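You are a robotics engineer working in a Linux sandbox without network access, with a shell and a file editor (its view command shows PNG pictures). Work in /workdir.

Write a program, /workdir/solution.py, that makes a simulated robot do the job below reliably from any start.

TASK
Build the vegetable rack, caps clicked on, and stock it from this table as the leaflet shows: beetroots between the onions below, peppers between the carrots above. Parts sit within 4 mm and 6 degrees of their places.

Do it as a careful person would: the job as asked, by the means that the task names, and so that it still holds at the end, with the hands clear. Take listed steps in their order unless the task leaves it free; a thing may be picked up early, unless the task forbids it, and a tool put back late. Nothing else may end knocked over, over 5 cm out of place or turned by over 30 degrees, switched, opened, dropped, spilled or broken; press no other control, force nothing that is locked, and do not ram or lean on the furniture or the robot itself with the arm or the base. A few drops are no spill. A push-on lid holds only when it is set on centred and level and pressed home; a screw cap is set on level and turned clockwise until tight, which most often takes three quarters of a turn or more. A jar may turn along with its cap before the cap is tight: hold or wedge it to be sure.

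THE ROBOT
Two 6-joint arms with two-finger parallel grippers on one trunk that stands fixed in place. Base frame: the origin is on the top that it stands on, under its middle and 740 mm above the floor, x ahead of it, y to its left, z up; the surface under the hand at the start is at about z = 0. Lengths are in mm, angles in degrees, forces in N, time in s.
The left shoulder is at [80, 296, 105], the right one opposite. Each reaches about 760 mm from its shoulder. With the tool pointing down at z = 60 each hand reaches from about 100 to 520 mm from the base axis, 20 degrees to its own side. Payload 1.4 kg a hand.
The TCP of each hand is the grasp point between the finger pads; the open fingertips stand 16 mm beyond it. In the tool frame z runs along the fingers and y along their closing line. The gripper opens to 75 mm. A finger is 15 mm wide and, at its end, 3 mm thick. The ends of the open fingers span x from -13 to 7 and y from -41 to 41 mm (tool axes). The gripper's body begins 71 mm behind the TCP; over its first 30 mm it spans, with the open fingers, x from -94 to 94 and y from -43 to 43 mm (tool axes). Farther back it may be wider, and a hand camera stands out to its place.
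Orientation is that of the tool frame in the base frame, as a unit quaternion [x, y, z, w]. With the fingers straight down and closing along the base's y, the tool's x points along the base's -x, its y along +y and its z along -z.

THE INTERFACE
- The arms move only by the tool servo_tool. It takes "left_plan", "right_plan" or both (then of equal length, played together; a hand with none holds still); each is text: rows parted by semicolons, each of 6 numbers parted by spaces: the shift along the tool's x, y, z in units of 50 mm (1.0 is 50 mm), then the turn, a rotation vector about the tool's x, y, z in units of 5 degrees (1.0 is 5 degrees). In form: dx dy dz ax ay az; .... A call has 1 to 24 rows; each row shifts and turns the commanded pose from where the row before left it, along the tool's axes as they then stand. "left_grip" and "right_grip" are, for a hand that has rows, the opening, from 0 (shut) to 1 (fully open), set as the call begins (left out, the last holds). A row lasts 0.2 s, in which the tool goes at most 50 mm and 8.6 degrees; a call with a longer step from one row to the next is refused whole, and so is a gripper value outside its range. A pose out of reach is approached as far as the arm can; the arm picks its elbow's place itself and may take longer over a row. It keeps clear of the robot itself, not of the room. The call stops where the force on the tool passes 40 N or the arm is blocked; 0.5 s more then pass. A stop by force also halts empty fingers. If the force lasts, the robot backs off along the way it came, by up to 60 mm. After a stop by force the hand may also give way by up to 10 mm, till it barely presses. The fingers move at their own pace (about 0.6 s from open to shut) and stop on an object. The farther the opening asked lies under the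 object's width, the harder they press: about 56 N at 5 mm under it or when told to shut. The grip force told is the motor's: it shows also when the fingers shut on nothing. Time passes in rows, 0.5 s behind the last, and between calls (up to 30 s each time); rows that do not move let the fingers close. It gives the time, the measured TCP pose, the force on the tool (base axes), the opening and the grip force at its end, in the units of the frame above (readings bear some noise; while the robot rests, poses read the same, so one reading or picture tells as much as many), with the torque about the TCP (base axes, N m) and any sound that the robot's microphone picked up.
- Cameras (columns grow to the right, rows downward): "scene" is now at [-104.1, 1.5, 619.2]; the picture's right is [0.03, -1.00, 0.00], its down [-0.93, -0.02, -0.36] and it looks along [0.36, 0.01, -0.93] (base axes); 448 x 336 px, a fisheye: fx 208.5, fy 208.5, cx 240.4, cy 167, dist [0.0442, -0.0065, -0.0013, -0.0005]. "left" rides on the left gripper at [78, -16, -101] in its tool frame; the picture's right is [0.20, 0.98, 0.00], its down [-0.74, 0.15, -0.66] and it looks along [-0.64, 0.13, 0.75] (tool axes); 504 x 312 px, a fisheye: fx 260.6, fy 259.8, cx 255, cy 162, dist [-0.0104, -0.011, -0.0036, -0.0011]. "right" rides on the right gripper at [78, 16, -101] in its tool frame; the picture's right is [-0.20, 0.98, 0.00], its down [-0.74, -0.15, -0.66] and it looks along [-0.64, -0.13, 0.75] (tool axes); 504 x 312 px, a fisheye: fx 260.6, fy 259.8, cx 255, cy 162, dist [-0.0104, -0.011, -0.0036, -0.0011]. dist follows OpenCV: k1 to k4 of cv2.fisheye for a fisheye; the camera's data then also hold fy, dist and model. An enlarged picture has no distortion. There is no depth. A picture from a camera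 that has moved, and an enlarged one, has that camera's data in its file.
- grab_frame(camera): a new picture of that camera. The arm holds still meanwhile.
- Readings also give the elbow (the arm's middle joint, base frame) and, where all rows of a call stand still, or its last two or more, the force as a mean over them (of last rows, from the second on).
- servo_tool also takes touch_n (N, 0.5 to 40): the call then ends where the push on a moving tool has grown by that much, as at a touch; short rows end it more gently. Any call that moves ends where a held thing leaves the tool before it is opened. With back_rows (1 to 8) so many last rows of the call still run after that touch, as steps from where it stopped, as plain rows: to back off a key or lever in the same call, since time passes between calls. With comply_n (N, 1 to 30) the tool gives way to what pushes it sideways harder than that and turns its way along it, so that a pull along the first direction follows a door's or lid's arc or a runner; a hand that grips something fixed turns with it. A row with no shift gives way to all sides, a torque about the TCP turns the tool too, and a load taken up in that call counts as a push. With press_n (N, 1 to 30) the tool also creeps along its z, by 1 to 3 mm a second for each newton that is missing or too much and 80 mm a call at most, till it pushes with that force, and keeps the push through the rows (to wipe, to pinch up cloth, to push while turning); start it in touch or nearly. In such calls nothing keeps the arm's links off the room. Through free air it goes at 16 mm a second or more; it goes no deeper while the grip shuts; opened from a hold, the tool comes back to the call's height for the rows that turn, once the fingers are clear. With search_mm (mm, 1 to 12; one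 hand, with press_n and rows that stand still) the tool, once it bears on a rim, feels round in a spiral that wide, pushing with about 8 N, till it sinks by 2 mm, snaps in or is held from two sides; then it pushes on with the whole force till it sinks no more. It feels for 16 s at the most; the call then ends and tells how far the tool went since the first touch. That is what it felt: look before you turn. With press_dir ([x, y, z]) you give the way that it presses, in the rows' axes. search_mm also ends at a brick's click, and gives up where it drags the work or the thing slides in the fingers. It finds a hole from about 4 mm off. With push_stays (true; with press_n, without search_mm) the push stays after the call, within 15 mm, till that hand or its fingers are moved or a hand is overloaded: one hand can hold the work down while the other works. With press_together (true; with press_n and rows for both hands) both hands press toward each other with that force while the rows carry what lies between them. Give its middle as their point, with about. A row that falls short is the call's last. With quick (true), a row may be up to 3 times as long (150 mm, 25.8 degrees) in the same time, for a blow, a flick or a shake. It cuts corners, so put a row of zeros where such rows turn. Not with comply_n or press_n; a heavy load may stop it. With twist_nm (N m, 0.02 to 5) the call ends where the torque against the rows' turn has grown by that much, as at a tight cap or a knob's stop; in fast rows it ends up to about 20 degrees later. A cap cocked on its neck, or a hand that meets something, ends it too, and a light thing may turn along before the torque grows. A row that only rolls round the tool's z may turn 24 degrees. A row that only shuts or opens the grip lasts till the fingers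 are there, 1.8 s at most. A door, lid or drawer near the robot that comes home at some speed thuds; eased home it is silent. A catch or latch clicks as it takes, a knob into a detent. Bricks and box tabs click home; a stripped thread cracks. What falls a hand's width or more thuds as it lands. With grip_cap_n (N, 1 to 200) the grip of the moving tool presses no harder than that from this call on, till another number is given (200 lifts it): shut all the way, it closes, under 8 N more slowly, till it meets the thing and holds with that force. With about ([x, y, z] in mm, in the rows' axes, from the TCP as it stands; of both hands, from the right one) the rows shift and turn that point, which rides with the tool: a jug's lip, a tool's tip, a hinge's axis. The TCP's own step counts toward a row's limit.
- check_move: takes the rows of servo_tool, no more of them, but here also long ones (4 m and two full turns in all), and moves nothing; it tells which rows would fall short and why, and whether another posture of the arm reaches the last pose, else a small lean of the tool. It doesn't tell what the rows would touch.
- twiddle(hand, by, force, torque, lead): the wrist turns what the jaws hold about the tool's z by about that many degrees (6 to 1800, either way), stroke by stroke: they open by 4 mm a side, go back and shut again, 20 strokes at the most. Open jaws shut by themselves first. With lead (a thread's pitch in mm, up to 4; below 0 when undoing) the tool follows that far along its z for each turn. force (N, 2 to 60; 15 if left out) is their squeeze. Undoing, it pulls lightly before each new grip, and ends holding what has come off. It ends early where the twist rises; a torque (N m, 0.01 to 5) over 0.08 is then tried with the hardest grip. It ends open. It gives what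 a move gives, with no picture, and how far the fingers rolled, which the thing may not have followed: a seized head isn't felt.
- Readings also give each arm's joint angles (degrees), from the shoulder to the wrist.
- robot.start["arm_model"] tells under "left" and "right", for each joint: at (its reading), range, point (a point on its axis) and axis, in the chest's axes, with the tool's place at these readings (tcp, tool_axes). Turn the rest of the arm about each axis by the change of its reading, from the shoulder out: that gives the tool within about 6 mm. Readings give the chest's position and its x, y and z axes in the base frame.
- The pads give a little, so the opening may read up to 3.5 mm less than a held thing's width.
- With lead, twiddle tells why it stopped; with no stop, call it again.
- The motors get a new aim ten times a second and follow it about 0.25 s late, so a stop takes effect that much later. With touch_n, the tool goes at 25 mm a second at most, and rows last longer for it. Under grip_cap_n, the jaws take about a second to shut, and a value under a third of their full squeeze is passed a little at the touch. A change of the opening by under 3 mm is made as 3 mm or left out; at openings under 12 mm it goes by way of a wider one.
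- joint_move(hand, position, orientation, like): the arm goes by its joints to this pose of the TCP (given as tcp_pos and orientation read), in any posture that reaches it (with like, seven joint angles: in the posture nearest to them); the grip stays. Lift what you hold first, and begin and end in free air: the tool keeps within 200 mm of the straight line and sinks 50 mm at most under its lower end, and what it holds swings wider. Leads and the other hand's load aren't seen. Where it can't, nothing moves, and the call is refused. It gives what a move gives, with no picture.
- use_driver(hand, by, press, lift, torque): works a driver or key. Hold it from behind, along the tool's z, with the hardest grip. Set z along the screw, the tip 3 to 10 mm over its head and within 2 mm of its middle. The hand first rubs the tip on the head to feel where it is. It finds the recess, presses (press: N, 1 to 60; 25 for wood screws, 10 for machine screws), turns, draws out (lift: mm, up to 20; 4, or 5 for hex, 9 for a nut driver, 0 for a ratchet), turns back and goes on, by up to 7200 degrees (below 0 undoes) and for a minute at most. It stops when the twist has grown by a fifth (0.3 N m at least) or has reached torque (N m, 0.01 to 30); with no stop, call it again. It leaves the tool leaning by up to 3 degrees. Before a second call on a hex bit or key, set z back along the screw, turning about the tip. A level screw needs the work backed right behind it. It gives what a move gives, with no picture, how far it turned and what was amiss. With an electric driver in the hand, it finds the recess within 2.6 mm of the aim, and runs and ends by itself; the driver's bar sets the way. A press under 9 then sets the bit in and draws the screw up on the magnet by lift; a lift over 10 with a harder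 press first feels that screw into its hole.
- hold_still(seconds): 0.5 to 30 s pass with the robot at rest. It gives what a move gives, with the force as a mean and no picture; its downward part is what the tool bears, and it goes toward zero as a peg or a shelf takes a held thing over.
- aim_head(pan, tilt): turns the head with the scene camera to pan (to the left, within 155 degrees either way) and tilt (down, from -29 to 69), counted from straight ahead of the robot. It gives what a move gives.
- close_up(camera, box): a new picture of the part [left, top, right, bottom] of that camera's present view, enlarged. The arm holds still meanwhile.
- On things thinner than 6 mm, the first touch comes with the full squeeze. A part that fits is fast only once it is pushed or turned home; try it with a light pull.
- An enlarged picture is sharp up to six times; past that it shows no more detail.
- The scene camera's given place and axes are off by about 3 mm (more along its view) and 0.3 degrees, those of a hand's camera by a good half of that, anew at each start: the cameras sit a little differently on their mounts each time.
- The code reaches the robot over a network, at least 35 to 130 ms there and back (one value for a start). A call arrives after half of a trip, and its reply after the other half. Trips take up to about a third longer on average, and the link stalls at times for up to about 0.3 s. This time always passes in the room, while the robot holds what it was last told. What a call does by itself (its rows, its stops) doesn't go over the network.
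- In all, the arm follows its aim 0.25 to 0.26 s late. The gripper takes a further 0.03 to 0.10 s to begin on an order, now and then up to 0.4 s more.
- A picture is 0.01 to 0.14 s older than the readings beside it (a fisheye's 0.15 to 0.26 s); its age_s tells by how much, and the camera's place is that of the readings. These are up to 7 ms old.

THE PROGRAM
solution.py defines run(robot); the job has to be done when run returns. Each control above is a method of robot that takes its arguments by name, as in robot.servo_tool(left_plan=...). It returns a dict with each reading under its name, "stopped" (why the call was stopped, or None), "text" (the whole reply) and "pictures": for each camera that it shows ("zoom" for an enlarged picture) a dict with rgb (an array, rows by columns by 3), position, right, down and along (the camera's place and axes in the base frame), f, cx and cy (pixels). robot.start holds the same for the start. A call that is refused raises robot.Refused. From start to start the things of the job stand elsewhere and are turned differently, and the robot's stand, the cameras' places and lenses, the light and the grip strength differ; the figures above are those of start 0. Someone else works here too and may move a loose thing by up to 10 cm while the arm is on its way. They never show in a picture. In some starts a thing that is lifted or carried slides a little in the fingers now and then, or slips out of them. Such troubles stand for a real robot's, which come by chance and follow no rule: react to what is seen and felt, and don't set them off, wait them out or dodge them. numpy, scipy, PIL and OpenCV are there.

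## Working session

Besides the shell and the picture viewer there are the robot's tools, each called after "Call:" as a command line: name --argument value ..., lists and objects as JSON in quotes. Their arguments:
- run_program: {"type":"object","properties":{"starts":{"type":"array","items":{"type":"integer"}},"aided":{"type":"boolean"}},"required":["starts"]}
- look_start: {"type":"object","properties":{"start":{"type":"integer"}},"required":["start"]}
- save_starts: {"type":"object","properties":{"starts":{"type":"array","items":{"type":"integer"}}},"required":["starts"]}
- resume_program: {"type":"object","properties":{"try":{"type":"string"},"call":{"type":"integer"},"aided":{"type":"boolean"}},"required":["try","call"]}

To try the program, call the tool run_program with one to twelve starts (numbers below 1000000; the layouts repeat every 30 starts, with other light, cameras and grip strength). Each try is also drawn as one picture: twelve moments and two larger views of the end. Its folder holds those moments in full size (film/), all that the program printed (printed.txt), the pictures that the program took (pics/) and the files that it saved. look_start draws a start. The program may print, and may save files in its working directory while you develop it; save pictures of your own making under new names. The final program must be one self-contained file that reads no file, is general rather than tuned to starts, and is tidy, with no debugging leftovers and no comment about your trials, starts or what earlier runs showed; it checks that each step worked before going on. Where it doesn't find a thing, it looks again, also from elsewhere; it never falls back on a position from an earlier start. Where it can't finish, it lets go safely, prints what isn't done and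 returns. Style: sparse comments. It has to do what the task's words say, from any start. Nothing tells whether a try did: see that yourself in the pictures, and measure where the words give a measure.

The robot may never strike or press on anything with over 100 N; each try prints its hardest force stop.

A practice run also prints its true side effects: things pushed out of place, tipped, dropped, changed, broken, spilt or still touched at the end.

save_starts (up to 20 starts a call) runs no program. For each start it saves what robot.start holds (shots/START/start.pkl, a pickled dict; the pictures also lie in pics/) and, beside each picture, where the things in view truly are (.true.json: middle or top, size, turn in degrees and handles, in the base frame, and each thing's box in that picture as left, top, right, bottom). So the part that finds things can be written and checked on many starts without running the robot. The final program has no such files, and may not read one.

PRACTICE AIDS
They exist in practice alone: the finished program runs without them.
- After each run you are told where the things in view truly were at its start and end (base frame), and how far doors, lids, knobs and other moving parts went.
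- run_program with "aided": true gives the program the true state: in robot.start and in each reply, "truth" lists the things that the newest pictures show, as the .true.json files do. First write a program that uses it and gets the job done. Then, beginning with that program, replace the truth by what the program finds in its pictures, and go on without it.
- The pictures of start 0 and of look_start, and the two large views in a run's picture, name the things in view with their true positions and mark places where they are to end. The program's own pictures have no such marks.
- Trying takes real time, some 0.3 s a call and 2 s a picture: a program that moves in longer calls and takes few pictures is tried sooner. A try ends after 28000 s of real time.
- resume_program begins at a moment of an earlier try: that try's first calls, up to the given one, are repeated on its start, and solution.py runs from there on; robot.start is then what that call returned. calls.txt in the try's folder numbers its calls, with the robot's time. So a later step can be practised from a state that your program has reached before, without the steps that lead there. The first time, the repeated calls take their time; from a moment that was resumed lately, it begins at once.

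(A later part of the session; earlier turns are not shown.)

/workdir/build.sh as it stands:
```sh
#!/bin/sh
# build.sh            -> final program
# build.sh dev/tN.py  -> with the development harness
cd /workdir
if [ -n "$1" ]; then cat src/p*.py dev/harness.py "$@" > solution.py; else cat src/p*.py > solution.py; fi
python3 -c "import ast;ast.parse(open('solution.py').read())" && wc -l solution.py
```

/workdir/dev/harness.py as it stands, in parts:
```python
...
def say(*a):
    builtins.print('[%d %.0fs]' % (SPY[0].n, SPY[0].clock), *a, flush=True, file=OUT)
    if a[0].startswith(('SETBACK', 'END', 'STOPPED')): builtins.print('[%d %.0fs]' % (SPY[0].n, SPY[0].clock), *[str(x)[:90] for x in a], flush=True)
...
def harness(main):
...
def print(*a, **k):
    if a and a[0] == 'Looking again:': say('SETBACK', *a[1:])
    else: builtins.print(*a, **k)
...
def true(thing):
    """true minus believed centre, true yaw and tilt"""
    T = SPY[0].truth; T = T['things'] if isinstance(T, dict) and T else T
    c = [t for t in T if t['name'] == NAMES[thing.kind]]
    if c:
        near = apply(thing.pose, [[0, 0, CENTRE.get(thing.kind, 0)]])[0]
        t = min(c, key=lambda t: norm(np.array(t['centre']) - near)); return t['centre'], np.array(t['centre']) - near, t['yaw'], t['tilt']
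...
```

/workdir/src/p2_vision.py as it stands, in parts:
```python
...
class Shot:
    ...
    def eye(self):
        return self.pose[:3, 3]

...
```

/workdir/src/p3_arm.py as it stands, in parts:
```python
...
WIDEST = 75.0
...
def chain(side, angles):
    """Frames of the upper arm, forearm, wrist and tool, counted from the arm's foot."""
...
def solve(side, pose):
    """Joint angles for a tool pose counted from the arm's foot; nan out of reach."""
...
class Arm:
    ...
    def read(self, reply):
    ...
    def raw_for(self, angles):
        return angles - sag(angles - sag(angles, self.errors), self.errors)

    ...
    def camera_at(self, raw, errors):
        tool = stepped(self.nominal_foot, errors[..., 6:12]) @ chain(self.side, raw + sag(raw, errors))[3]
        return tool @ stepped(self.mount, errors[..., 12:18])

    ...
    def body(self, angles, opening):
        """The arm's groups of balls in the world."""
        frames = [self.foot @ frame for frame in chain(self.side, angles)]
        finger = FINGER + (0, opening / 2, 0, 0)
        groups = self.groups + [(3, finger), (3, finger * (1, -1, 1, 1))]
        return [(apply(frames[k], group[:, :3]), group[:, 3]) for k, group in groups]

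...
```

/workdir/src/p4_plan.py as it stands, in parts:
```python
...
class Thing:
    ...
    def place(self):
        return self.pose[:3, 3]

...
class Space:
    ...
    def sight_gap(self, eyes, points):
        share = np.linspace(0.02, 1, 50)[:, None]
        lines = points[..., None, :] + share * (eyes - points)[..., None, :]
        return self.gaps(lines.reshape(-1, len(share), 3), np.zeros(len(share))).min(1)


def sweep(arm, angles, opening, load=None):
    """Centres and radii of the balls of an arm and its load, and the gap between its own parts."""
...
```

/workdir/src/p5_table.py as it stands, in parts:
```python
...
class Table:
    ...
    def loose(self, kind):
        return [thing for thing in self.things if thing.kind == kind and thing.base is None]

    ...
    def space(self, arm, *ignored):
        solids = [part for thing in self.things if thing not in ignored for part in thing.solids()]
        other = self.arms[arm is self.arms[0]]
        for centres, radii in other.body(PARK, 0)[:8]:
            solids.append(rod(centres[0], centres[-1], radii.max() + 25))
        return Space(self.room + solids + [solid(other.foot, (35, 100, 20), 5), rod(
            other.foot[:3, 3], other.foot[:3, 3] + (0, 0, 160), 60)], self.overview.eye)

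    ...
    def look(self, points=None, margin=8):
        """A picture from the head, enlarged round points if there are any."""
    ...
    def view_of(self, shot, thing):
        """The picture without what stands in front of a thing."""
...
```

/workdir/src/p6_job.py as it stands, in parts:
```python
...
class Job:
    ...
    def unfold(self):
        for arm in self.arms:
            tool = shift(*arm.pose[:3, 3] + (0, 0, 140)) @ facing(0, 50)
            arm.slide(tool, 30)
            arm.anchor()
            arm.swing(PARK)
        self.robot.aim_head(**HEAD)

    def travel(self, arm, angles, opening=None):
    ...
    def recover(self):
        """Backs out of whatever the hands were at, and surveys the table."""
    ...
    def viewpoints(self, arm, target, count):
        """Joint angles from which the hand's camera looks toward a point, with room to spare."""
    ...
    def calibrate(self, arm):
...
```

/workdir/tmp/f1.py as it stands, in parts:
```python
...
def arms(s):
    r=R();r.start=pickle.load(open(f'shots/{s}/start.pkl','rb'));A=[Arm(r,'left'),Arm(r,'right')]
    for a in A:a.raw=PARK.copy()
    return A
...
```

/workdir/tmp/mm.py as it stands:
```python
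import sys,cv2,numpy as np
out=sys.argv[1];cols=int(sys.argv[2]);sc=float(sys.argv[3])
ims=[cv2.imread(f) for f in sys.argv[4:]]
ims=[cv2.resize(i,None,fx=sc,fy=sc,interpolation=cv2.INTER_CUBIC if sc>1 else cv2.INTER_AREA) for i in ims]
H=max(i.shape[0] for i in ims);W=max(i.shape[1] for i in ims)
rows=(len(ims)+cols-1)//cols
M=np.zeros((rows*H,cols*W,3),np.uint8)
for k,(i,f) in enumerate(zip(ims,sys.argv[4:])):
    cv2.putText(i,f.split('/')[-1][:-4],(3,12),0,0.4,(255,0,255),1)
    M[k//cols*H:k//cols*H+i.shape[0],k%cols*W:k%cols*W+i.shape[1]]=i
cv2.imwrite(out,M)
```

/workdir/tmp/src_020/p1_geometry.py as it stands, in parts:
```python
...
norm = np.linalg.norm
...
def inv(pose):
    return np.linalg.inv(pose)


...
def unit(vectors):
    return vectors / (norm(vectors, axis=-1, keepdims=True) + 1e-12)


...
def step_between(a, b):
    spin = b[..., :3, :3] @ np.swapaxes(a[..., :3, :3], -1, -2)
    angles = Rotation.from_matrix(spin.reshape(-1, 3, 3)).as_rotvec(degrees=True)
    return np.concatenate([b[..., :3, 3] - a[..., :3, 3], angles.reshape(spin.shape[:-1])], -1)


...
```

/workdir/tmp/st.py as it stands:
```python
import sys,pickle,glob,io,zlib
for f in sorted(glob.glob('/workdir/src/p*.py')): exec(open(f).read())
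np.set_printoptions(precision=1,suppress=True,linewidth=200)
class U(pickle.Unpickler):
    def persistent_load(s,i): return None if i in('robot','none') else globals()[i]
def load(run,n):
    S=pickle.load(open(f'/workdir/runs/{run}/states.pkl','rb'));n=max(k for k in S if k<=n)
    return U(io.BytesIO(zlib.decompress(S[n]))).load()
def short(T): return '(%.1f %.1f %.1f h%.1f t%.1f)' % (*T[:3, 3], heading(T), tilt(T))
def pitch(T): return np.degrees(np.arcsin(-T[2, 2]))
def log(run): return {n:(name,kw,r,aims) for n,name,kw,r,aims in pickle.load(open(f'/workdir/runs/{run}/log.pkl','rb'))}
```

```bash
cd /workdir; cat > tmp/a.py <<'E'
exec(open('tmp/st.py').read())
j=load('021_start0',145);a=j.arms[0];a.errors=np.zeros(21)
for q in ([-17,-52.5,138.1,53.6,91,2.2],[-16.7,-52.5,136.5,55.1,91.4,2.5],[-16.7,-53.1,136.5,55,91.5,2.6]):
    q=np.array([q]);G=a.body(q,42);print(sweep(a,q,42)[2])
    for g in range(3,10):
        c,r=G[g];print(g,[round(float((norm(c[0][:,None]-G[k][0][0],axis=-1)-r[:,None]-G[k][1]).min())) for k in range(3)],c[0][-1],end=' ')
    print()
# smallest own gaps in successful moves
import glob
rows=[]
for d in sorted(glob.glob('runs/02*/log.pkl')):
    for n,name,kw,r,aims in pickle.load(open(d,'rb')):
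        for k,h in enumerate(('left','right')):
            if h+'_plan' in kw:
                a=j.arms[k];a.errors=np.zeros(21);q=np.delete(r[h+'_joint angles'],2)[None];rows.append((float(sweep(a,q,40)[2][0]),d.split('/')[1],n,h,q[0]))
rows.sort(key=lambda r:r[0]);seen=set()
for r in rows:
    if (r[1],r[2]//30) not in seen: seen.add((r[1],r[2]//30));print('%.0f'%r[0],*r[1:])
    if len(seen)>10:break
E
python3 tmp/a.py
```

```text
[2.4]
3 [116, 139, -49] [210.7 346.1 339.3] 4 [122, 187, 25] [171.8 334.7 266.9] 5 [130, 241, 109] [173.6 371.5 193.9] 6 [53, 185, 72] [115.1 300.  175.5] 7 [28, 171, 116] [102.5 291.9 161.7] 8 [145, 263, 134] [187.2 376.1 177.2] 9 [147, 265, 134] [210.3 310.  178. ] 
[7.9]
3 [118, 139, -49] [208.8 344.6 346.1] 4 [124, 185, 25] [169.9 333.7 273.7] 5 [129, 239, 109] [171.6 370.6 200.7] 6 [52, 181, 72] [113.3 299.  182.1] 7 [26, 168, 115] [100.8 290.9 168.3] 8 [143, 259, 134] [185.2 375.3 184.1] 9 [146, 262, 134] [208.6 309.3 184.8] 
[7.9]
3 [118, 139, -49] [206.4 343.9 347.7] 4 [124, 185, 25] [168.3 333.3 274.8] 5 [130, 239, 109] [170.8 370.5 202. ] 6 [52, 182, 72] [112.9 298.7 182.5] 7 [26, 168, 115] [100.6 290.7 168.5] 8 [143, 260, 133] [184.6 375.2 185.5] 9 [146, 262, 134] [208.1 309.3 186.3] 
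0 021_start25 380 right [ 31.3 -19.5 131.9  72.8  83.6   9.1]
6 021_start0 156 left [-16.6 -53.1 137.1  54.6  91.5   2.7]
6 021_start23 141 right [-15.8 -15.4 139.9  57.7  77.9 -36.2]
7 020_start2 217 right [-13.7 -11.3 136.   55.6  88.7 -13.8]
9 021_start18 140 left [ 77.5 -49.5 128.   70.   91.1   7.4]
11 021_start2 350 right [ 26.9 -43.7 125.8  68.1  85.1  -1.6]
12 020_start2 208 right [-13.8 -13.6 126.7  67.   88.8 -14. ]
12 021_start2 223 right [-13.4 -12.9 125.8  67.6  88.6 -13.3]
15 020_start18 234 right [ 18.4 -11.7 125.7  66.3  89.6 -11.9]
20 020_start23 219 right [-21.1 -25.5 144.2  55.   89.9  29.2]
20 021_start23 784 right [  0.2 -22.7 139.3  36.5  91.1   0.1]
```

```bash
cd /workdir; for s in 9 4 5 25; do echo == $s; grep -E "TAKE|PLACED|MEND|NUDGE|SETB|LOWERED|HUNT|STOPP|END" runs/021_start$s/log.txt | sed -E 's/ cost/ c/; s/ pitch/ p/; s/array//; s/misfit/m/; s/\[ *-?[0-9]+ +-?[0-9]+ +[0-9]+ +-?[0-9]+ +[0-9]+ +-?[0-9]+\]//g; s/PLACED ([a-z]+) \([^)]*\)/PLACED \1/' | grep -vE "PLACED (post|cap)|LOWERED True|TAKE [a-z]+ post" | cut -c1-150; done
```

```text
== 9
[68 113s] TAKE left carrot (385.9 11.1 13.5 h83.2 t86.0) -> (220.0 270.0 13.5 h-90.0 t86.0) SPOT c 0.1 7.3 p 82 82  
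[91 168s] PLACED carrot local LOOSE m -1.00 TRUE ([222.0, 267.0, 14.0], ([ 2.2, -2.6,  0.5]), 89.0, 9)
[263 416s] TAKE left yellow (411.9 245.1 -0.0 h178.6 t0.0) -> (232.2 -19.2 128.5 h96.9 t0.0) slot c 0.8 1.2 p 60 60  
[271 436s] SETBACK no free way
[305 484s] PLACED yellow local [-0.1  0.2 -0.7] m 0.11 TRUE (([ 0. ,  0. , -1.2]), -83.0, 0)
[319 492s] TAKE right cap (489.8 -134.4 0.0 h0.0 t0.0) -> (297.0 -138.9 189.5 h6.9 t0.0) slot c 3.0 5.2 p 60 60  
[364 561s] TAKE left cap (463.8 130.4 0.0 h0.0 t0.0) -> (266.9 112.3 189.5 h-3.2 t0.0) slot c 3.4 6.2 p 55 55  
[401 622s] TAKE right cap (395.5 -102.3 0.0 h0.0 t0.0) -> (167.6 100.5 189.4 h96.9 t0.0) slot c 3.3 7.1 p 60 60  
[445 694s] SETBACK no way to move a cap
[459 702s] SETBACK no way to move a cap
[471 702s] SETBACK no way to move a cap
[483 702s] SETBACK no way to move a cap
[483 702s] END real 1150s
== 4
[45 70s] TAKE right carrot (410.0 -367.8 13.5 h87.5 t86.0) -> (460.0 -90.0 13.5 h-90.0 t86.0) SPOT c 0.1 11.5 p 82 82  
[66 111s] PLACED carrot local LOOSE m -1.00 TRUE ([466.0, -88.0, 14.0], ([6.6, 3.3, 0.5]), 89.0, 9)
[138 219s] LOWERED False [-0.2 -0.7 48.4  0.2 -0.8 -0.1]
[233 345s] TAKE right yellow (258.3 -78.9 0.0 h-0.0 t0.0) -> (266.8 -334.0 128.3 h-98.2 t0.0) slot c 1.8 4.3 p 60 60  
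[267 403s] PLACED yellow local [ 0.1  0.3 -0.9] m 0.14 TRUE (([ 0. ,  0. , -2.2]), -98.0, 0)
[275 410s] TAKE right cap (425.6 -214.7 0.0 h0.0 t0.0) -> (334.2 -215.7 189.0 h1.8 t0.3) slot c 3.3 5.1 p 60 60  
[310 467s] TAKE right cap (399.6 -481.5 0.0 h0.0 t0.0) -> (298.4 -466.2 189.1 h-18.2 t0.4) slot c 3.3 5.4 p 60 60  
[342 517s] TAKE right cap (499.9 -242.7 0.0 h0.0 t0.0) -> (199.2 -452.0 189.7 h-38.3 t0.4) slot c 3.5 6.2 p 55 55  
[380 580s] TAKE right cap (453.7 -485.5 0.0 h0.0 t0.0) -> (236.1 -201.4 188.5 h1.5 t0.3) slot c 3.6 7.1 p 55 55  
[421 640s] SETBACK no way to move a carrot
[428 640s] HUNT
[437 665s] TAKE right carrot (458.8 -87.9 13.5 h-90.9 t86.0) -> (316.3 -341.0 143.3 h-98.3 t86.0) slot c 1.6 4.0 p 73 73  
[463 707s] PLACED carrot local [ 0.1 -1.4  1.5] m 0.51 TRUE (([-1.5, -2.5,  0.3]), 80.0, 10)
[463 707s] TAKE right carrot (470.4 -329.8 13.5 h101.3 t86.0) -> (460.0 -270.0 13.5 h-90.0 t86.0) SPOT c 0.1 10.7 p 90 90  
[466 719s] TAKE right carrot (472.3 -354.0 13.5 h-91.5 t86.0) -> (254.9 -332.1 143.4 h-96.9 t85.9) slot c 1.6 10.4 p 73 73  
[488 750s] PLACED carrot local [  0. -38.   0.] m 9.51 TRUE (([ -1.5, -39.1,  -1.5]), 82.0, 10)
[499 760s] MEND carrot [ -0.  -38.6  -1.7] m 9.65 0 TRUE (([ -1.5, -39.1,  -1.5]), 82.0, 10)
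[499 760s] NUDGE [ -0.  -38.6  -1.7]
[511 794s] NUDGED True [ 0.2 -0.2 -0.2] ([232.0, -327.0, 144.0], ([13.9,  0.1,  0.3]), 81.0, 10)
[522 801s] MEND carrot [ 0.  -3.   0.6] m 0.76 0 TRUE (([-1.5, -2.5,  0.3]), 80.0, 10)
[522 801s] NUDGE [ 0.  -3.   0.6]
[522 801s] NUDGED False [ 0.  -3.   0.6] ([323.0, -339.0, 144.0], ([4.6, 1.6, 0.9]), 80.0, 10)
[522 801s] MEND carrot [ 0.1 -9.5 -1. ] m 2.38 1 TRUE (([ -1.5, -10.7,  -0.5]), 81.0, 10)
[522 801s] NUDGE [ 0.1 -9.5 -1. ]
[536 834s] NUDGED True [ 0.5 -0.7 -0.3] ([226.0, -325.0, 144.0], ([9.6, 1.4, 0.8]), 81.0, 10)
[546 840s] MEND carrot [ 0.5 -4.4  0.5] m 1.12 2 TRUE (([-1.5, -4.5,  0.7]), 81.0, 10)
[546 840s] NUDGE [ 0.5 -4.4  0.5]
[560 871s] NUDGED True [ 0.3 -0.5 -0.4] ([224.0, -325.0, 144.0], ([8.4, 1. , 0.3]), 80.0, 10)
[571 878s] TAKE right pepper (151.2 -741.5 42.0 h0.0 t0.0) -> (258.9 -377.1 168.4 h-18.2 t0.1) slot c 0.5 0.5 p 60 60  
[595 923s] PLACED pepper local [ 1.3  1.1 -0.1] m 0.43 TRUE (([-0.1, -2.2,  1. ]), 55.0, 3)
[595 923s] TAKE right pepper (242.9 -564.1 42.0 h0.0 t0.0) -> (271.5 -289.9 168.1 h1.8 t0.0) slot c 0.5 0.5 p 60 60  
[621 967s] PLACED pepper local [0.2 1.9 0.1] m 0.48 TRUE (([-1.2, -3.1,  1. ]), 75.0, 3)
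[633 974s] END real 1464s
== 5
[74 121s] TAKE left carrot (386.6 38.3 13.5 h79.6 t86.0) -> (220.0 330.0 13.5 h-90.0 t86.0) SPOT c 0.1 6.8 p 90 90  
[95 174s] PLACED carrot local LOOSE m -1.00 TRUE ([222.0, 327.0, 14.0], ([ 4.1, -2.5,  0.5]), 90.0, 9)
[244 399s] TAKE left yellow (412.7 314.0 -0.0 h169.7 t0.0) -> (233.9 39.8 128.3 h96.3 t0.0) slot c 0.9 1.3 p 60 60  
[252 418s] SETBACK no free way
[288 469s] PLACED yellow local [-0.   0.6 -0.7] m 0.17 TRUE (([-0. , -0. , -1.2]), -83.0, 0)
[299 476s] TAKE right cap (425.6 -100.3 0.0 h0.0 t0.0) -> (297.1 -80.6 189.4 h16.3 t0.4) slot c 3.0 5.4 p 60 60  
[334 530s] TAKE left cap (511.9 166.5 0.0 h0.0 t0.0) -> (269.4 170.9 189.1 h6.3 t0.4) slot c 3.4 6.3 p 55 55  
[370 588s] TAKE left cap (411.6 148.5 0.0 h0.0 t0.0) -> (198.3 -92.0 188.5 h-83.6 t0.4) slot c 3.1 7.2 p 60 60  
[398 627s] LOWERED False [-0.5  0.1  6.9 -0.5 -0.1 -0.1]
[424 661s] TAKE right cap (473.8 -82.2 0.0 h0.0 t0.0) -> (170.1 160.7 189.7 h96.2 t0.3) slot c 3.9 7.3 p 50 50  
[480 747s] TAKE left carrot (219.0 330.4 13.5 h-92.0 t86.0) -> (204.1 36.4 143.2 h-87.7 t86.2) slot c 0.3 6.6 p 75 75  
[504 791s] PLACED carrot local [  0.1 -18.9  -0.1] m 4.73 TRUE (([ -1.5, -20.6,  -1.4]), 98.0, 10)
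[504 791s] TAKE right carrot (459.2 39.5 13.5 h-96.0 t86.0) -> (283.5 45.2 143.0 h-87.7 t86.4) slot c 2.1 5.4 p 71 72  
[526 832s] PLACED carrot local [-0.1 -3.   3.1] m 1.07 TRUE (([-1.5, -3.3, -0.5]), 95.0, 10)
[540 841s] MEND carrot [  0.1 -20.   -1.8] m 5.01 0 TRUE (([ -1.5, -19.6,  -1.3]), 98.0, 10)
[540 841s] NUDGE [  0.1 -20.   -1.8]
[551 870s] NUDGED True [-0.2  0.1 -0.1] ([191.0, 32.0, 144.0], ([ 6.4, -1.8,  0.5]), 95.0, 10)
[564 876s] MEND carrot [-0.2 -4.  -1.3] m 1.06 0 TRUE (([-1.5, -3.3, -0.5]), 95.0, 10)
[564 876s] NUDGE [-0.2 -4.  -1.3]
[564 876s] NUDGED False [-0.2 -4.  -1.3] ([289.0, 44.0, 144.0], ([ 2.2, -0.3,  0.8]), 95.0, 10)
[564 876s] MEND carrot [-0.2 -4.  -1.3] m 1.06 1 TRUE (([-1.5, -3.3, -0.5]), 95.0, 10)
[564 876s] NUDGE [-0.2 -4.  -1.3]
[564 876s] NUDGED False [-0.2 -4.  -1.3] ([289.0, 44.0, 144.0], ([ 2.2, -0.3,  0.8]), 95.0, 10)
[564 876s] MEND carrot [-0.2 -4.  -1.3] m 1.06 2 TRUE (([-1.5, -3.3, -0.5]), 95.0, 10)
[564 876s] NUDGE [-0.2 -4.  -1.3]
[564 876s] NUDGED False [-0.2 -4.  -1.3] ([289.0, 44.0, 144.0], ([ 2.2, -0.3,  0.8]), 95.0, 10)
[564 876s] TAKE right pepper (312.6 -211.3 42.0 h0.0 t0.0) -> (237.9 -4.2 167.4 h56.4 t0.2) slot c 0.5 0.5 p 60 60  
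[585 916s] PLACED pepper local [-1.   0.1  0.1] m 0.26 TRUE (([0.7, 0.3, 1. ]), 71.0, 3)
[585 916s] TAKE right pepper (226.9 -386.7 42.0 h0.0 t0.0) -> (228.0 83.2 167.9 h56.4 t0.2) slot c 0.8 0.8 p 60 60  
[614 964s] PLACED pepper local [ 1.9  0.7 -0.3] m 0.52 TRUE (([ 4. , -2.9,  1. ]), 131.0, 3)
[629 971s] MEND pepper [2.2 2.1 0.1] m 0.78 0 TRUE (([ 0.6, -0.7,  1. ]), 71.0, 3)
[629 971s] TAKE left pepper (236.2 -1.9 167.6 h-0.0 t0.2) -> (238.6 -3.8 167.5 h-43.6 t0.2) slot c 0.4 0.5 p 70 70  
[654 1008s] PLACED pepper local [-0.9  0.1  0.2] m 0.24 TRUE (([-2.6, -2.3,  1. ]), 67.0, 3)
[667 1015s] MEND pepper [ 4.2  1.4 -0.3] m 1.12 0 TRUE (([ 4. , -2.9,  1. ]), 131.0, 3)
[667 1015s] TAKE left pepper (227.1 86.8 167.7 h-0.0 t0.3) -> (228.9 82.8 168.0 h-53.6 t0.2) slot c 0.2 0.2 p 70 70  
[689 1049s] PLACED pepper local [ 3.7  1.9 -0.3] m 1.05 TRUE (([1.4, 0.5, 1. ]), 128.0, 3)
[703 1057s] MEND pepper [ 1.2  4.2 -0.3] m 1.09 1 TRUE (([1.4, 0.5, 1. ]), 128.0, 3)
[703 1057s] TAKE left pepper (224.7 83.8 167.5 h0.0 t0.2) -> (229.0 83.0 167.7 h-53.6 t0.2) slot c 0.2 0.2 p 70 70  
[724 1090s] PLACED pepper local [ 3.5  1.1 -0.3] m 0.91 TRUE (([ 2.3, -0.6,  1. ]), 125.0, 3)
[738 1098s] END real 1703s
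== 25
[33 45s] SETBACK the green basket is not where it was
[92 139s] TAKE left cap (403.5 -64.2 0.0 h0.0 t0.0) -> (280.0 150.0 0.0 h-10.0 t0.0) SPOT c 2.3 11.5 p 75 75  
[123 191s] TAKE left carrot (407.9 52.1 13.5 h80.8 t86.0) -> (160.0 150.0 13.5 h180.0 t86.0) SPOT c 0.1 5.1 p 90 90  
[142 238s] PLACED carrot local LOOSE m -1.00 TRUE ([159.0, 151.0, 14.0], ([-0.3, -0.4,  0.5]), -2.0, 9)
[304 468s] TAKE left yellow (414.4 309.9 -0.1 h176.4 t0.0) -> (213.9 -30.5 128.1 h13.0 t0.1) slot c 2.0 2.2 p 60 60  
[315 491s] SETBACK no free way
[353 542s] PLACED yellow local [-0.6  2.5 -1.2] m 0.67 TRUE (([ 0. ,  0. , -2.2]), -167.0, 0)
[364 549s] HUNT
[395 643s] TAKE right cap (277.2 150.5 0.0 h0.0 t0.0) -> (348.9 -50.7 188.3 h13.0 t0.5) slot c 3.2 4.3 p 60 60  
[395 643s] SETBACK no free way
[405 657s] TAKE right cap (279.2 152.5 0.0 h0.0 t0.0) -> (349.1 -50.7 188.2 h13.0 t0.5) slot c 3.2 4.3 p 60 60  
[439 714s] TAKE right cap (453.7 -60.2 0.0 h0.0 t0.0) -> (326.6 46.8 188.9 h23.0 t0.4) slot c 3.4 5.1 p 55 55  
[481 775s] TAKE left cap (405.6 176.6 0.0 h0.0 t0.0) -> (102.4 -107.7 188.7 h-77.1 t0.6) slot c 3.0 7.2 p 60 61  
[522 846s] TAKE left cap (335.3 178.6 0.0 h0.0 t0.0) -> (79.7 -10.3 190.1 h-77.1 t0.8) slot c 3.0 7.3 p 60 61  
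[572 915s] TAKE left carrot (486.0 60.9 13.5 h-91.3 t86.0) -> (226.0 -79.4 143.0 h-173.6 t85.8) slot c 2.6 6.1 p 71 72  
[598 959s] PLACED carrot local [-0.6 -5.4 -1.1] m 1.38 TRUE (([-1.5, -5.4, -4.6]), 13.0, 10)
[598 959s] TAKE right carrot (159.8 151.8 13.5 h178.5 t86.0) -> (203.1 18.0 143.5 h-174.2 t85.8) slot c 1.6 4.4 p 73 72  
[624 1008s] PLACED carrot local [0.7 1.8 2.5] m 0.79 TRUE (([-1.5, -1.4,  3. ]), 12.0, 9)
[634 1016s] MEND carrot [ 0.7 -0.3  3.1] m 0.80 0 TRUE (([-1.5, -1.4,  3. ]), 12.0, 9)
[634 1016s] MEND carrot [-0.5 -4.3 -1.9] m 1.17 0 TRUE (([-1.5, -5.6, -3.6]), 13.0, 9)
[634 1016s] NUDGE [-0.5 -4.3 -1.9]
[634 1016s] NUDGED False [-0.5 -4.3 -1.9] ([222.0, -83.0, 144.0], ([-2.7,  0.3,  0.8]), 13.0, 9)
[634 1016s] MEND carrot [-0.5 -4.3 -1.9] m 1.17 1 TRUE (([-1.5, -5.6, -3.6]), 13.0, 9)
[634 1016s] NUDGE [-0.5 -4.3 -1.9]
[634 1016s] NUDGED False [-0.5 -4.3 -1.9] ([222.0, -83.0, 144.0], ([-2.7,  0.3,  0.8]), 13.0, 9)
[634 1016s] MEND carrot [-0.5 -4.3 -1.9] m 1.17 2 TRUE (([-1.5, -5.6, -3.6]), 13.0, 9)
[634 1016s] NUDGE [-0.5 -4.3 -1.9]
[634 1016s] NUDGED False [-0.5 -4.3 -1.9] ([222.0, -83.0, 144.0], ([-2.7,  0.3,  0.8]), 13.0, 9)
[634 1016s] TAKE right pepper (290.7 -183.4 42.0 h0.0 t0.0) -> (171.6 -40.1 167.7 h63.0 t0.5) slot c 0.2 0.4 p 70 70  
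[657 1053s] PLACED pepper local [-1.7 -0.5  0.1] m 0.44 TRUE (([1.3, 1.7, 1. ]), 74.0, 3)
[657 1053s] TAKE right pepper (221.0 -364.8 42.0 h0.0 t0.0) -> (257.2 -20.2 168.1 h53.1 t0.3) slot c 0.8 0.8 p 60 60  
[684 1098s] PLACED pepper local [ 0.2  2.9 -0.2] m 0.74 TRUE (([4.4, 5.2, 1. ]), 133.0, 3)
[697 1104s] MEND carrot [-0.5 -4.6 -4.8] m 1.66 3 TRUE (([-1.5, -5.6, -3.6]), 13.0, 9)
[697 1104s] MEND pepper [-0.3  6.2 -0.2] m 1.55 0 TRUE (([4.4, 5.2, 1. ]), 133.0, 3)
[697 1104s] TAKE left pepper (256.0 -14.2 167.1 h-0.1 t0.3) -> (257.7 -20.1 167.3 h-57.0 t0.3) slot c 0.5 0.5 p 60 60  
[719 1138s] PLACED pepper local [-1.3  3.7 -0.1] m 0.98 TRUE (([ 1.9, -1.4,  1. ]), 136.0, 3)
[732 1145s] END real 1779s
```

```bash
cd /workdir; python3 - <<'E'
import json,glob,collections
S=collections.defaultdict(list)
for s in range(30):
    seen={}
    for f in glob.glob(f'shots/{s}/pics/000_*.true.json'):
        for t in json.load(open(f))['things']: seen[(t['name'],tuple(t['centre']))]=t
    for t in seen.values():
        if t['name'] in('green pepper','carrot','red onion','beetroot'): S[t['name']].append((tuple(t.get('size',())),t['centre'][2],t.get('tilt')))
for k,v in S.items(): print(k,collections.Counter(v).most_common(6))
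print(t)
E
for s in 4 5 25; do echo == $s; awk '/TAKE [a-z]+ pepper/{p=1} p' runs/021_start$s/log.txt | grep -E "TAKE|fit pepper|gauge|PLACED|recheck" | sed -E 's/array//g; s/ sd .*//; s/h-?[0-9.]+ t[0-9.]+//g; s/ +/ /g' | cut -c1-150 | head -24; done
```

```text
red onion [(((51.0, 50.0, 52.0), 29.0, 16), 120)]
beetroot [(((45.0, 48.0, 45.0), 27.0, 0), 60)]
green pepper [(((51.0, 52.0, 77.0), 42.0, 3), 59)]
carrot [(((150.0, 31.0, 31.0), 14.0, 9), 60)]
{'name': 'carrot', 'centre': [481.0, 29.0, 14.0], 'size': [150.0, 31.0, 31.0], 'yaw': 101.0, 'tilt': 9, 'foot_top_z': [-5.0, 33.0], 'box': [-11, 85, 67, 129]}
== 4
[571 878s] TAKE right pepper (151.2 -741.5 42.0 ) -> (258.9 -377.1 168.4 ) slot cost 0.5 0.5 pitch 60 60 [-77 22 98 30 92 2] [-20 -29 117 63 90 -1]
[574 890s] fit pepper cam504 m0.77 (150.6 -739.6 41.9 ) moved [-0.6 1.9 -0.1 -0. -0. 0. ]
[574 890s] recheck pepper (150.6 -739.6 41.9 ) ([156.0, -740.0, 42.0], ([ 5.4, -0.4, 0.1]), -7.0, 3)
[585 909s] fit pepper cam504 m0.76 (258.6 -380.6 211.1 ) moved [ 0. -0. -1.9 -0.3 -1.9 0. ]
[586 909s] fit pepper cam448 m0.86 (255.6 -380.8 212.1 ) moved [-2.1 0.4 0.8 -0.1 0.5 0. ]
[586 909s] gauge (255.6 -380.8 212.1 ) grip moved [-3. -0.3 -1. -0.3 -1.4 -0.3] TRUE ([263.0, -381.0, 215.0], ([ 7.4, -0.2, 2.9]), 54.0, 4) (([ 5.8, 1
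[595 923s] fit pepper cam504 m0.90 (257.9 -375.6 168.1 ) moved [-0.9 2. -0. 0. -0. -0. ]
[595 923s] recheck pepper (257.9 -375.6 168.1 ) ([268.0, -376.0, 168.0], ([10.1, -0.4, -0.1]), 55.0, 3)
[595 923s] PLACED pepper (257.9 -375.6 168.1 ) local [ 1.3 1.1 -0.1] misfit 0.43 TRUE (([-0.1, -2.2, 1. ]), 55.0, 3)
[595 923s] TAKE right pepper (242.9 -564.1 42.0 ) -> (271.5 -289.9 168.1 ) slot cost 0.5 0.5 pitch 60 60 [-56 -4 128 27 83 -15] [ 4 -29 117 63 91 2]
[599 930s] fit pepper cam504 m0.73 (242.4 -563.5 41.9 ) moved [-0.5 0.6 -0.1 0. -0.1 0. ]
[599 930s] recheck pepper (242.4 -563.5 41.9 ) ([249.0, -566.0, 42.0], ([ 6.6, -2.5, 0.1]), 33.0, 3)
[612 954s] fit pepper cam504 m0.77 (276.4 -290.1 208.1 ) moved [-0. -0. -2.7 0.2 -2.6 0. ]
[613 954s] fit pepper cam448 m0.78 (275.1 -290.8 208.9 ) moved [-1.5 -0.2 0.6 -0.2 0.7 -0. ]
[613 954s] gauge (275.1 -290.8 208.9 ) grip moved [-1.3 -0.8 -1.9 0. -1.9 -0.2] TRUE ([285.0, -290.0, 212.0], ([9.9, 0.8, 3.1]), 74.0, 2) (([ 5.8, 1.7
[621 967s] fit pepper cam504 m0.85 (270.7 -289.7 168.0 ) moved [-1.5 0.8 -0. 0. -0. 0. ]
[621 967s] recheck pepper (270.7 -289.7 168.0 ) ([281.0, -290.0, 168.0], ([10.3, -0.3, -0. ]), 75.0, 3)
[621 967s] PLACED pepper (270.7 -289.7 168.0 ) local [0.2 1.9 0.1] misfit 0.48 TRUE (([-1.2, -3.1, 1. ]), 75.0, 3)
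[629 974s] fit pepper cam448 m0.84 (260.0 -375.3 168.0 ) moved [ 0.7 0.3 -0. -0.1 0. 0. ]
[630 974s] fit pepper cam448 m0.76 (272.0 -288.7 168.0 ) moved [ 1.1 0.8 -0. -0.2 0.1 -0. ]
== 5
[564 876s] TAKE right pepper (312.6 -211.3 42.0 ) -> (237.9 -4.2 167.4 ) slot cost 0.5 0.5 pitch 60 60 [ 15 -13 135 28 87 -4] [55 -1 96 55 88 -1]
[567 886s] fit pepper cam504 m0.72 (312.8 -213.1 42.0 ) moved [ 0.1 -1.8 -0. 0.1 0. -0. ]
[567 886s] recheck pepper (312.8 -213.1 42.0 ) ([320.0, -215.0, 42.0], ([ 7.2, -1.9, 0. ]), 35.0, 3)
[578 907s] fit pepper cam504 m0.56 (240.3 -5.5 211.8 ) moved [ 0.1 -0. -0.3 1.2 -0.5 -0. ]
[579 907s] fit pepper cam448 m0.60 (242.4 -3.0 212.2 ) moved [ 1.6 2.6 0.1 0.5 -0.3 0. ]
[579 907s] gauge (242.4 -3.0 212.2 ) grip moved [ 2.2 2.4 0.1 0.5 -0.3 -0.1] TRUE ([248.0, -3.0, 213.0], ([5.6, 0. , 0.8]), 71.0, 2) (([ 3.1, -1.5, -0
[585 916s] fit pepper cam504 m0.80 (237.9 -5.3 167.6 ) moved [-0.9 -2.1 -0. 0. -0. 0. ]
[585 916s] recheck pepper (237.9 -5.3 167.6 ) ([242.0, -4.0, 168.0], ([4.1, 1.3, 0.4]), 71.0, 3)
[585 916s] PLACED pepper (237.9 -5.3 167.6 ) local [-1. 0.1 0.1] misfit 0.26 TRUE (([0.7, 0.3, 1. ]), 71.0, 3)
[585 916s] TAKE right pepper (226.9 -386.7 42.0 ) -> (228.0 83.2 167.9 ) slot cost 0.8 0.8 pitch 60 60 [-15 -21 139 49 117 62] [64 15 78 58 93 7]
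[589 926s] fit pepper cam504 m0.78 (228.7 -385.3 41.9 ) moved [ 1.8 1.4 -0.1 -0. -0. -0. ]
[589 926s] recheck pepper (228.7 -385.3 41.9 ) ([234.0, -392.0, 42.0], ([ 5.3, -6.7, 0.1]), -5.0, 3)
[602 948s] fit pepper cam504 m0.57 (228.9 84.8 218.1 ) moved [ 0. 0.2 -0.2 0.8 -0.2 0. ]
[603 948s] fit pepper cam448 m0.63 (229.7 85.4 218.3 ) moved [ 0.4 0.8 -0.3 -0.7 0.3 0. ]
[603 948s] gauge (229.7 85.4 218.3 ) grip moved [ 0.8 0.7 -0. -0.6 0.3 -0.1] TRUE ([236.0, 87.0, 219.0], ([6.3, 1.6, 0.7]), 130.0, 2) (([ 3.5, -0.8, -
[614 964s] fit pepper cam504 m0.80 (227.7 85.4 167.8 ) moved [-1.4 0.3 -0. 0. -0. -0. ]
[614 964s] recheck pepper (227.7 85.4 167.8 ) ([234.0, 87.0, 168.0], ([6.3, 1.6, 0.2]), 131.0, 3)
[614 964s] PLACED pepper (227.7 85.4 167.8 ) local [ 1.9 0.7 -0.3] misfit 0.52 TRUE (([ 4. , -2.9, 1. ]), 131.0, 3)
[622 971s] fit pepper cam448 m0.74 (236.2 -1.9 167.6 ) moved [-2.4 3. -0. 0.1 -0. 0. ]
[623 971s] fit pepper cam448 m0.77 (227.1 87.7 167.5 ) moved [-0.9 2.3 -0. -0.1 -0.1 0. ]
[629 971s] TAKE left pepper (236.2 -1.9 167.6 ) -> (238.6 -3.8 167.5 ) slot cost 0.4 0.5 pitch 70 70 [62 9 83 70 97 21] [62 9 82 70 95 17]
[632 981s] fit pepper cam504 m0.79 (236.8 -0.5 167.6 ) moved [ 0.6 1.3 -0. 0. -0. -0. ]
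[632 981s] recheck pepper (236.8 -0.5 167.6 ) ([243.0, -4.0, 168.0], ([ 6.2, -3.5, 0.4]), 71.0, 3)
[642 992s] fit pepper cam504 m0.58 (237.1 -1.3 212.2 ) moved [ 0.2 -0.6 -0.6 -0.1 -0.1 0. ]
== 25
[634 1016s] TAKE right pepper (290.7 -183.4 42.0 ) -> (171.6 -40.1 167.7 ) slot cost 0.2 0.4 pitch 70 70 [ 27 -8 129 39 89 -3] [66 -5 97 67 90 3]
[637 1026s] fit pepper cam504 m0.82 (288.7 -184.0 42.0 ) moved [-2. -0.6 -0. 0. -0. -0. ]
[637 1026s] recheck pepper (288.7 -184.0 42.0 ) ([294.0, -182.0, 42.0], ([5.3, 2. , 0. ]), 40.0, 3)
[649 1042s] fit pepper cam504 m0.62 (172.1 -36.5 217.2 ) moved [1.1 2.9 1.9 0.6 0.1 0. ]
[650 1042s] fit pepper cam448 m0.67 (172.3 -36.1 217.5 ) moved [-0. 0.1 -0.1 -0.8 0.5 0. ]
[650 1042s] gauge (172.3 -36.1 217.5 ) grip moved [ 1.3 3.3 2.2 -0.1 0.6 0.1] TRUE ([172.0, -33.0, 215.0], ([-0.3, 3.1, -2.5]), 74.0, 4) (([-1.4, 2.1,
[657 1053s] fit pepper cam504 m0.81 (169.9 -40.9 167.9 ) moved [-0.8 -1.7 -0. 0. 0. 0. ]
[657 1053s] recheck pepper (169.9 -40.9 167.9 ) ([171.0, -36.0, 168.0], ([1.1, 4.9, 0.1]), 74.0, 3)
[657 1053s] PLACED pepper (169.9 -40.9 167.9 ) local [-1.7 -0.5 0.1] misfit 0.44 TRUE (([1.3, 1.7, 1. ]), 74.0, 3)
[657 1053s] TAKE right pepper (221.0 -364.8 42.0 ) -> (257.2 -20.2 168.1 ) slot cost 0.8 0.8 pitch 60 60 [ -4 -26 142 56 119 74] [54 -1 97 54 91 1]
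[661 1063s] fit pepper cam504 m0.78 (223.4 -362.0 41.9 ) moved [ 2.4 2.8 -0.1 -0. -0. -0. ]
[661 1063s] recheck pepper (223.4 -362.0 41.9 ) ([224.0, -367.0, 42.0], ([ 0.6, -5. , 0.1]), 0.0, 3)
[674 1085s] fit pepper cam504 m0.59 (261.7 -17.6 220.3 ) moved [-0. 0.1 -0.5 0.2 -0.1 -0. ]
[675 1085s] fit pepper cam448 m0.70 (264.1 -16.2 221.3 ) moved [ 1.2 1.8 -0.1 0.6 -0.4 0. ]
[675 1085s] gauge (264.1 -16.2 221.3 ) grip moved [ 2.5 1.6 0.6 0.7 -0.6 -0. ] TRUE ([266.0, -11.0, 220.0], ([ 1.9, 5.2, -1.3]), 133.0, 2) (([-1.5, 2.
[684 1098s] fit pepper cam504 m0.84 (256.9 -17.3 167.7 ) moved [-1.9 0.5 -0. 0. 0. 0. ]
[684 1098s] recheck pepper (256.9 -17.3 167.7 ) ([259.0, -12.0, 168.0], ([2.1, 5.3, 0.3]), 133.0, 3)
[684 1098s] PLACED pepper (256.9 -17.3 167.7 ) local [ 0.2 2.9 -0.2] misfit 0.74 TRUE (([4.4, 5.2, 1. ]), 133.0, 3)
[692 1104s] fit pepper cam448 m0.82 (170.6 -38.1 167.6 ) moved [ 0.1 2.7 -0. -0.1 -0. -0. ]
[693 1104s] fit pepper cam448 m0.73 (256.0 -14.2 167.1 ) moved [-1.3 3. -0. -0.1 -0.1 -0. ]
[697 1104s] TAKE left pepper (256.0 -14.2 167.1 ) -> (257.7 -20.1 167.3 ) slot cost 0.5 0.5 pitch 60 60 [57 3 93 55 88 -2] [58 5 91 55 90 2]
[700 1114s] fit pepper cam504 m0.91 (254.9 -8.5 167.1 ) moved [-1.2 5.7 -0.1 -0. 0. -0. ]
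[700 1114s] recheck pepper (254.9 -8.5 167.1 ) ([259.0, -12.0, 168.0], ([ 4.1, -3.5, 0.9]), 133.0, 3)
[709 1124s] fit pepper cam504 m0.62 (258.8 -21.7 215.5 ) moved [ 1. -1.8 -0.5 -0.9 -0.2 -0. ]
```

```bash
cd /workdir; python3 tmp/mm.py tmp/m.png 4 0.6 runs/021_start25/f637_pepper.jpg runs/021_start25/f661_pepper.jpg runs/021_start25/f692_pepper.jpg runs/021_start25/f693_pepper.jpg runs/021_start25/f674_pepper.jpg runs/021_start25/f700_pepper.jpg runs/021_start4/f629_pepper.jpg $(ls runs/021_start25/f6[23]*_carrot.jpg | tail -1)
```

```text
(no output)
```

View /workdir/tmp/m.png

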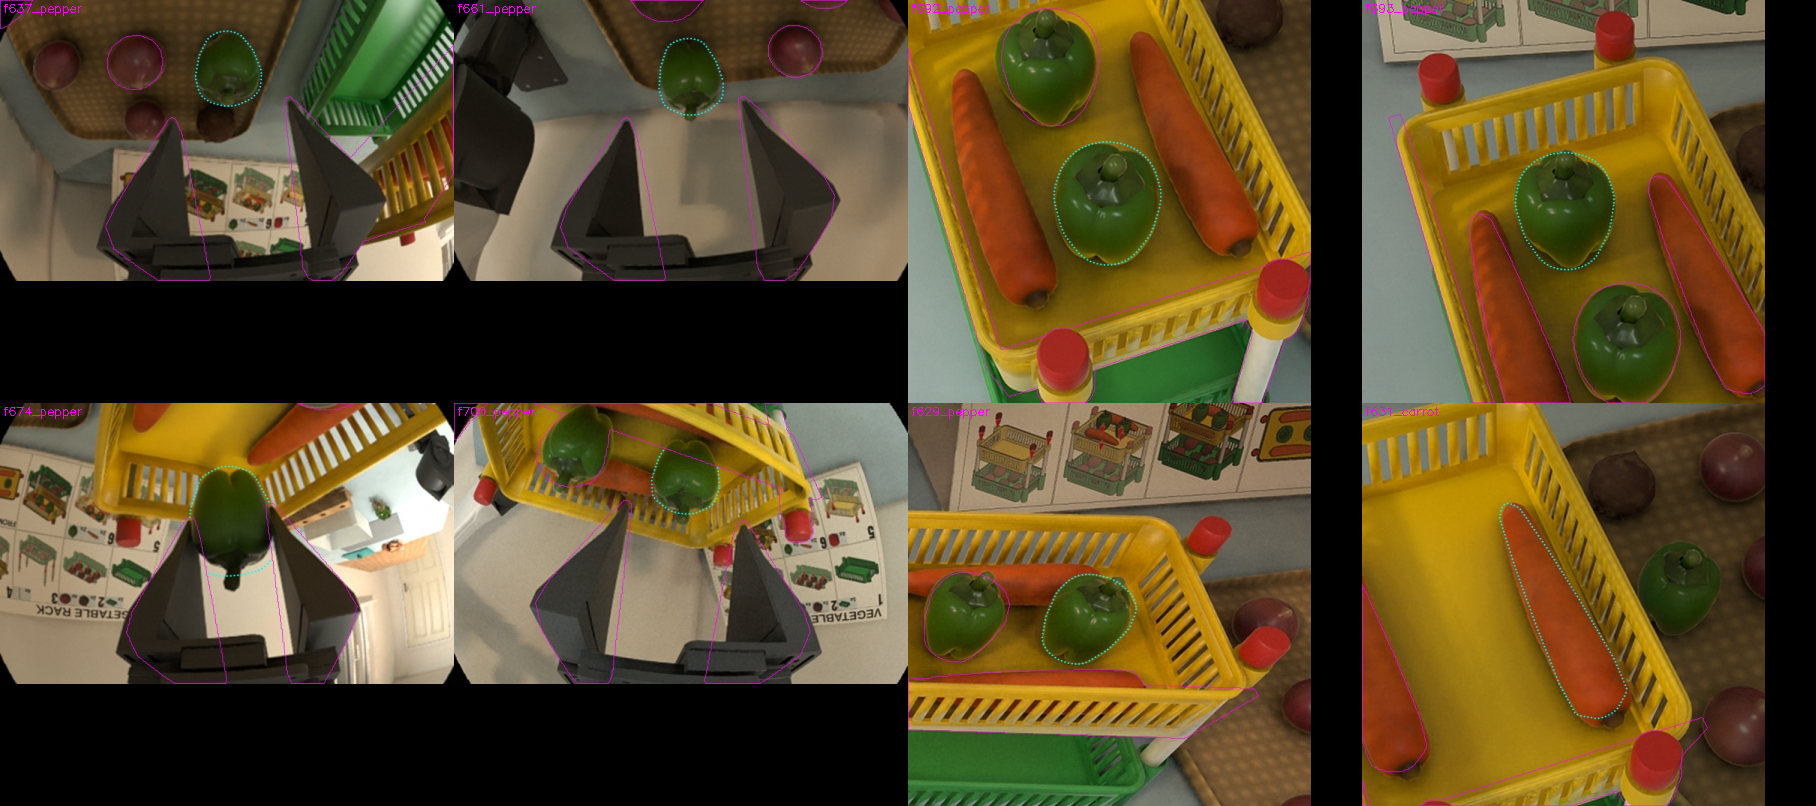

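```bash
cd /workdir; cat > dev/shapes.py <<'E'
DATA=[]
def keep(j, shot, thing, cam):
    v=j.table.view_of(shot, thing)
    DATA.append(dict(kind=thing.kind, id=j.table.parts.index(thing), cam=cam, rgb=shot.rgb.astype(np.uint8), focal=shot.focal, centre=shot.centre, bend=shot.bend, pose=shot.pose, doubt=shot.doubt,
        hidden=np.packbits(v.hidden>0), believed=thing.pose, true=true(thing), green=(j.table.green.pose, BASKETS.get('green')), yellow=(j.table.yellow.pose, BASKETS.get('yellow'))))
def selfmap(j):
    out=[]; rng=np.random.default_rng(1)
    for arm in j.arms:
        e,arm.errors=arm.errors,np.zeros(21)
        q=rng.uniform([-85,-80,70,-20,40,-115],[110,30,172,86,140,115],(6000,6))
        T=chain(arm.side,q)[3]; own=sweep(arm,q,42)[2]; low=sweep(arm,q,42)[0][:,11:,2].min(1)
        ok=(own>-25)&(own<40)&(low>5)&(T[:,2,2]<-0.3)&(np.abs(solve(arm.side,T)-q).max(1)<1)
        for a in q[ok][:260]:
            s=step_between(np.eye(4),inv(arm.aim)@arm.nominal_foot@chain(arm.side,a)[3])/np.repeat([50,5],3)
            try: t=j.robot.check_move(**{arm.name+'_plan':' '.join('%.5f'%v for v in s)})['text']
            except j.robot.Refused as x: t='REFUSED '+str(x)
            out.append((arm.side,a,t))
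        arm.errors=e
    pickle.dump(out,open('selfmap.pkl','wb'))
def main(robot):
    j=Job(robot); j.unfold(); j.recover(); T=j.table
    if abs(T.green.place[0]-291)<8 and abs(T.green.place[1]+86)<8: selfmap(j)
    for _ in range(3):
        try:
            for arm in j.arms: j.calibrate(arm)
            break
        except Setback: j.recover()
    j.recover()
    things=T.loose('pepper')+T.loose('carrot')+T.loose('onion')[:2]+T.loose('beetroot')
    for t in things: keep(j,T.look(t.points),t,'head')
    for t in things:
        for k in range({'pepper':6,'carrot':5}.get(t.kind,2)):
            options=[]
            for arm in j.ready_arms:
                if t.kind!='carrot' and arm.name=='left': continue
                for a in j.viewpoints(arm,t.place,500)[:60]:
                    cam=arm.camera_at(arm.raw_for(a),arm.errors); d=unit(cam[:3,3]-t.place)
                    old=[unit(x['pose'][:3,3]-t.place) for x in DATA if x['id']==T.parts.index(t)]
                    if T.space(arm,t).sight_gap(cam[:3,3],t.place[None]+(0,0,5))[0]>6: options.append((min(norm(d-o) for o in old)-0.3*(arm.name=='left'),arm,a))
            if not options: continue
            _,arm,a=max(options,key=lambda o:o[0])
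            try:
                j.travel(arm,a,WIDEST); keep(j,arm.look(t.points,22),t,arm.name)
            except Setback as e: say('skip',e)
        pickle.dump(DATA,open('shapes.pkl','wb'))
run=harness(main)
E
./build.sh dev/shapes.py
```

```text
2159 solution.py
```

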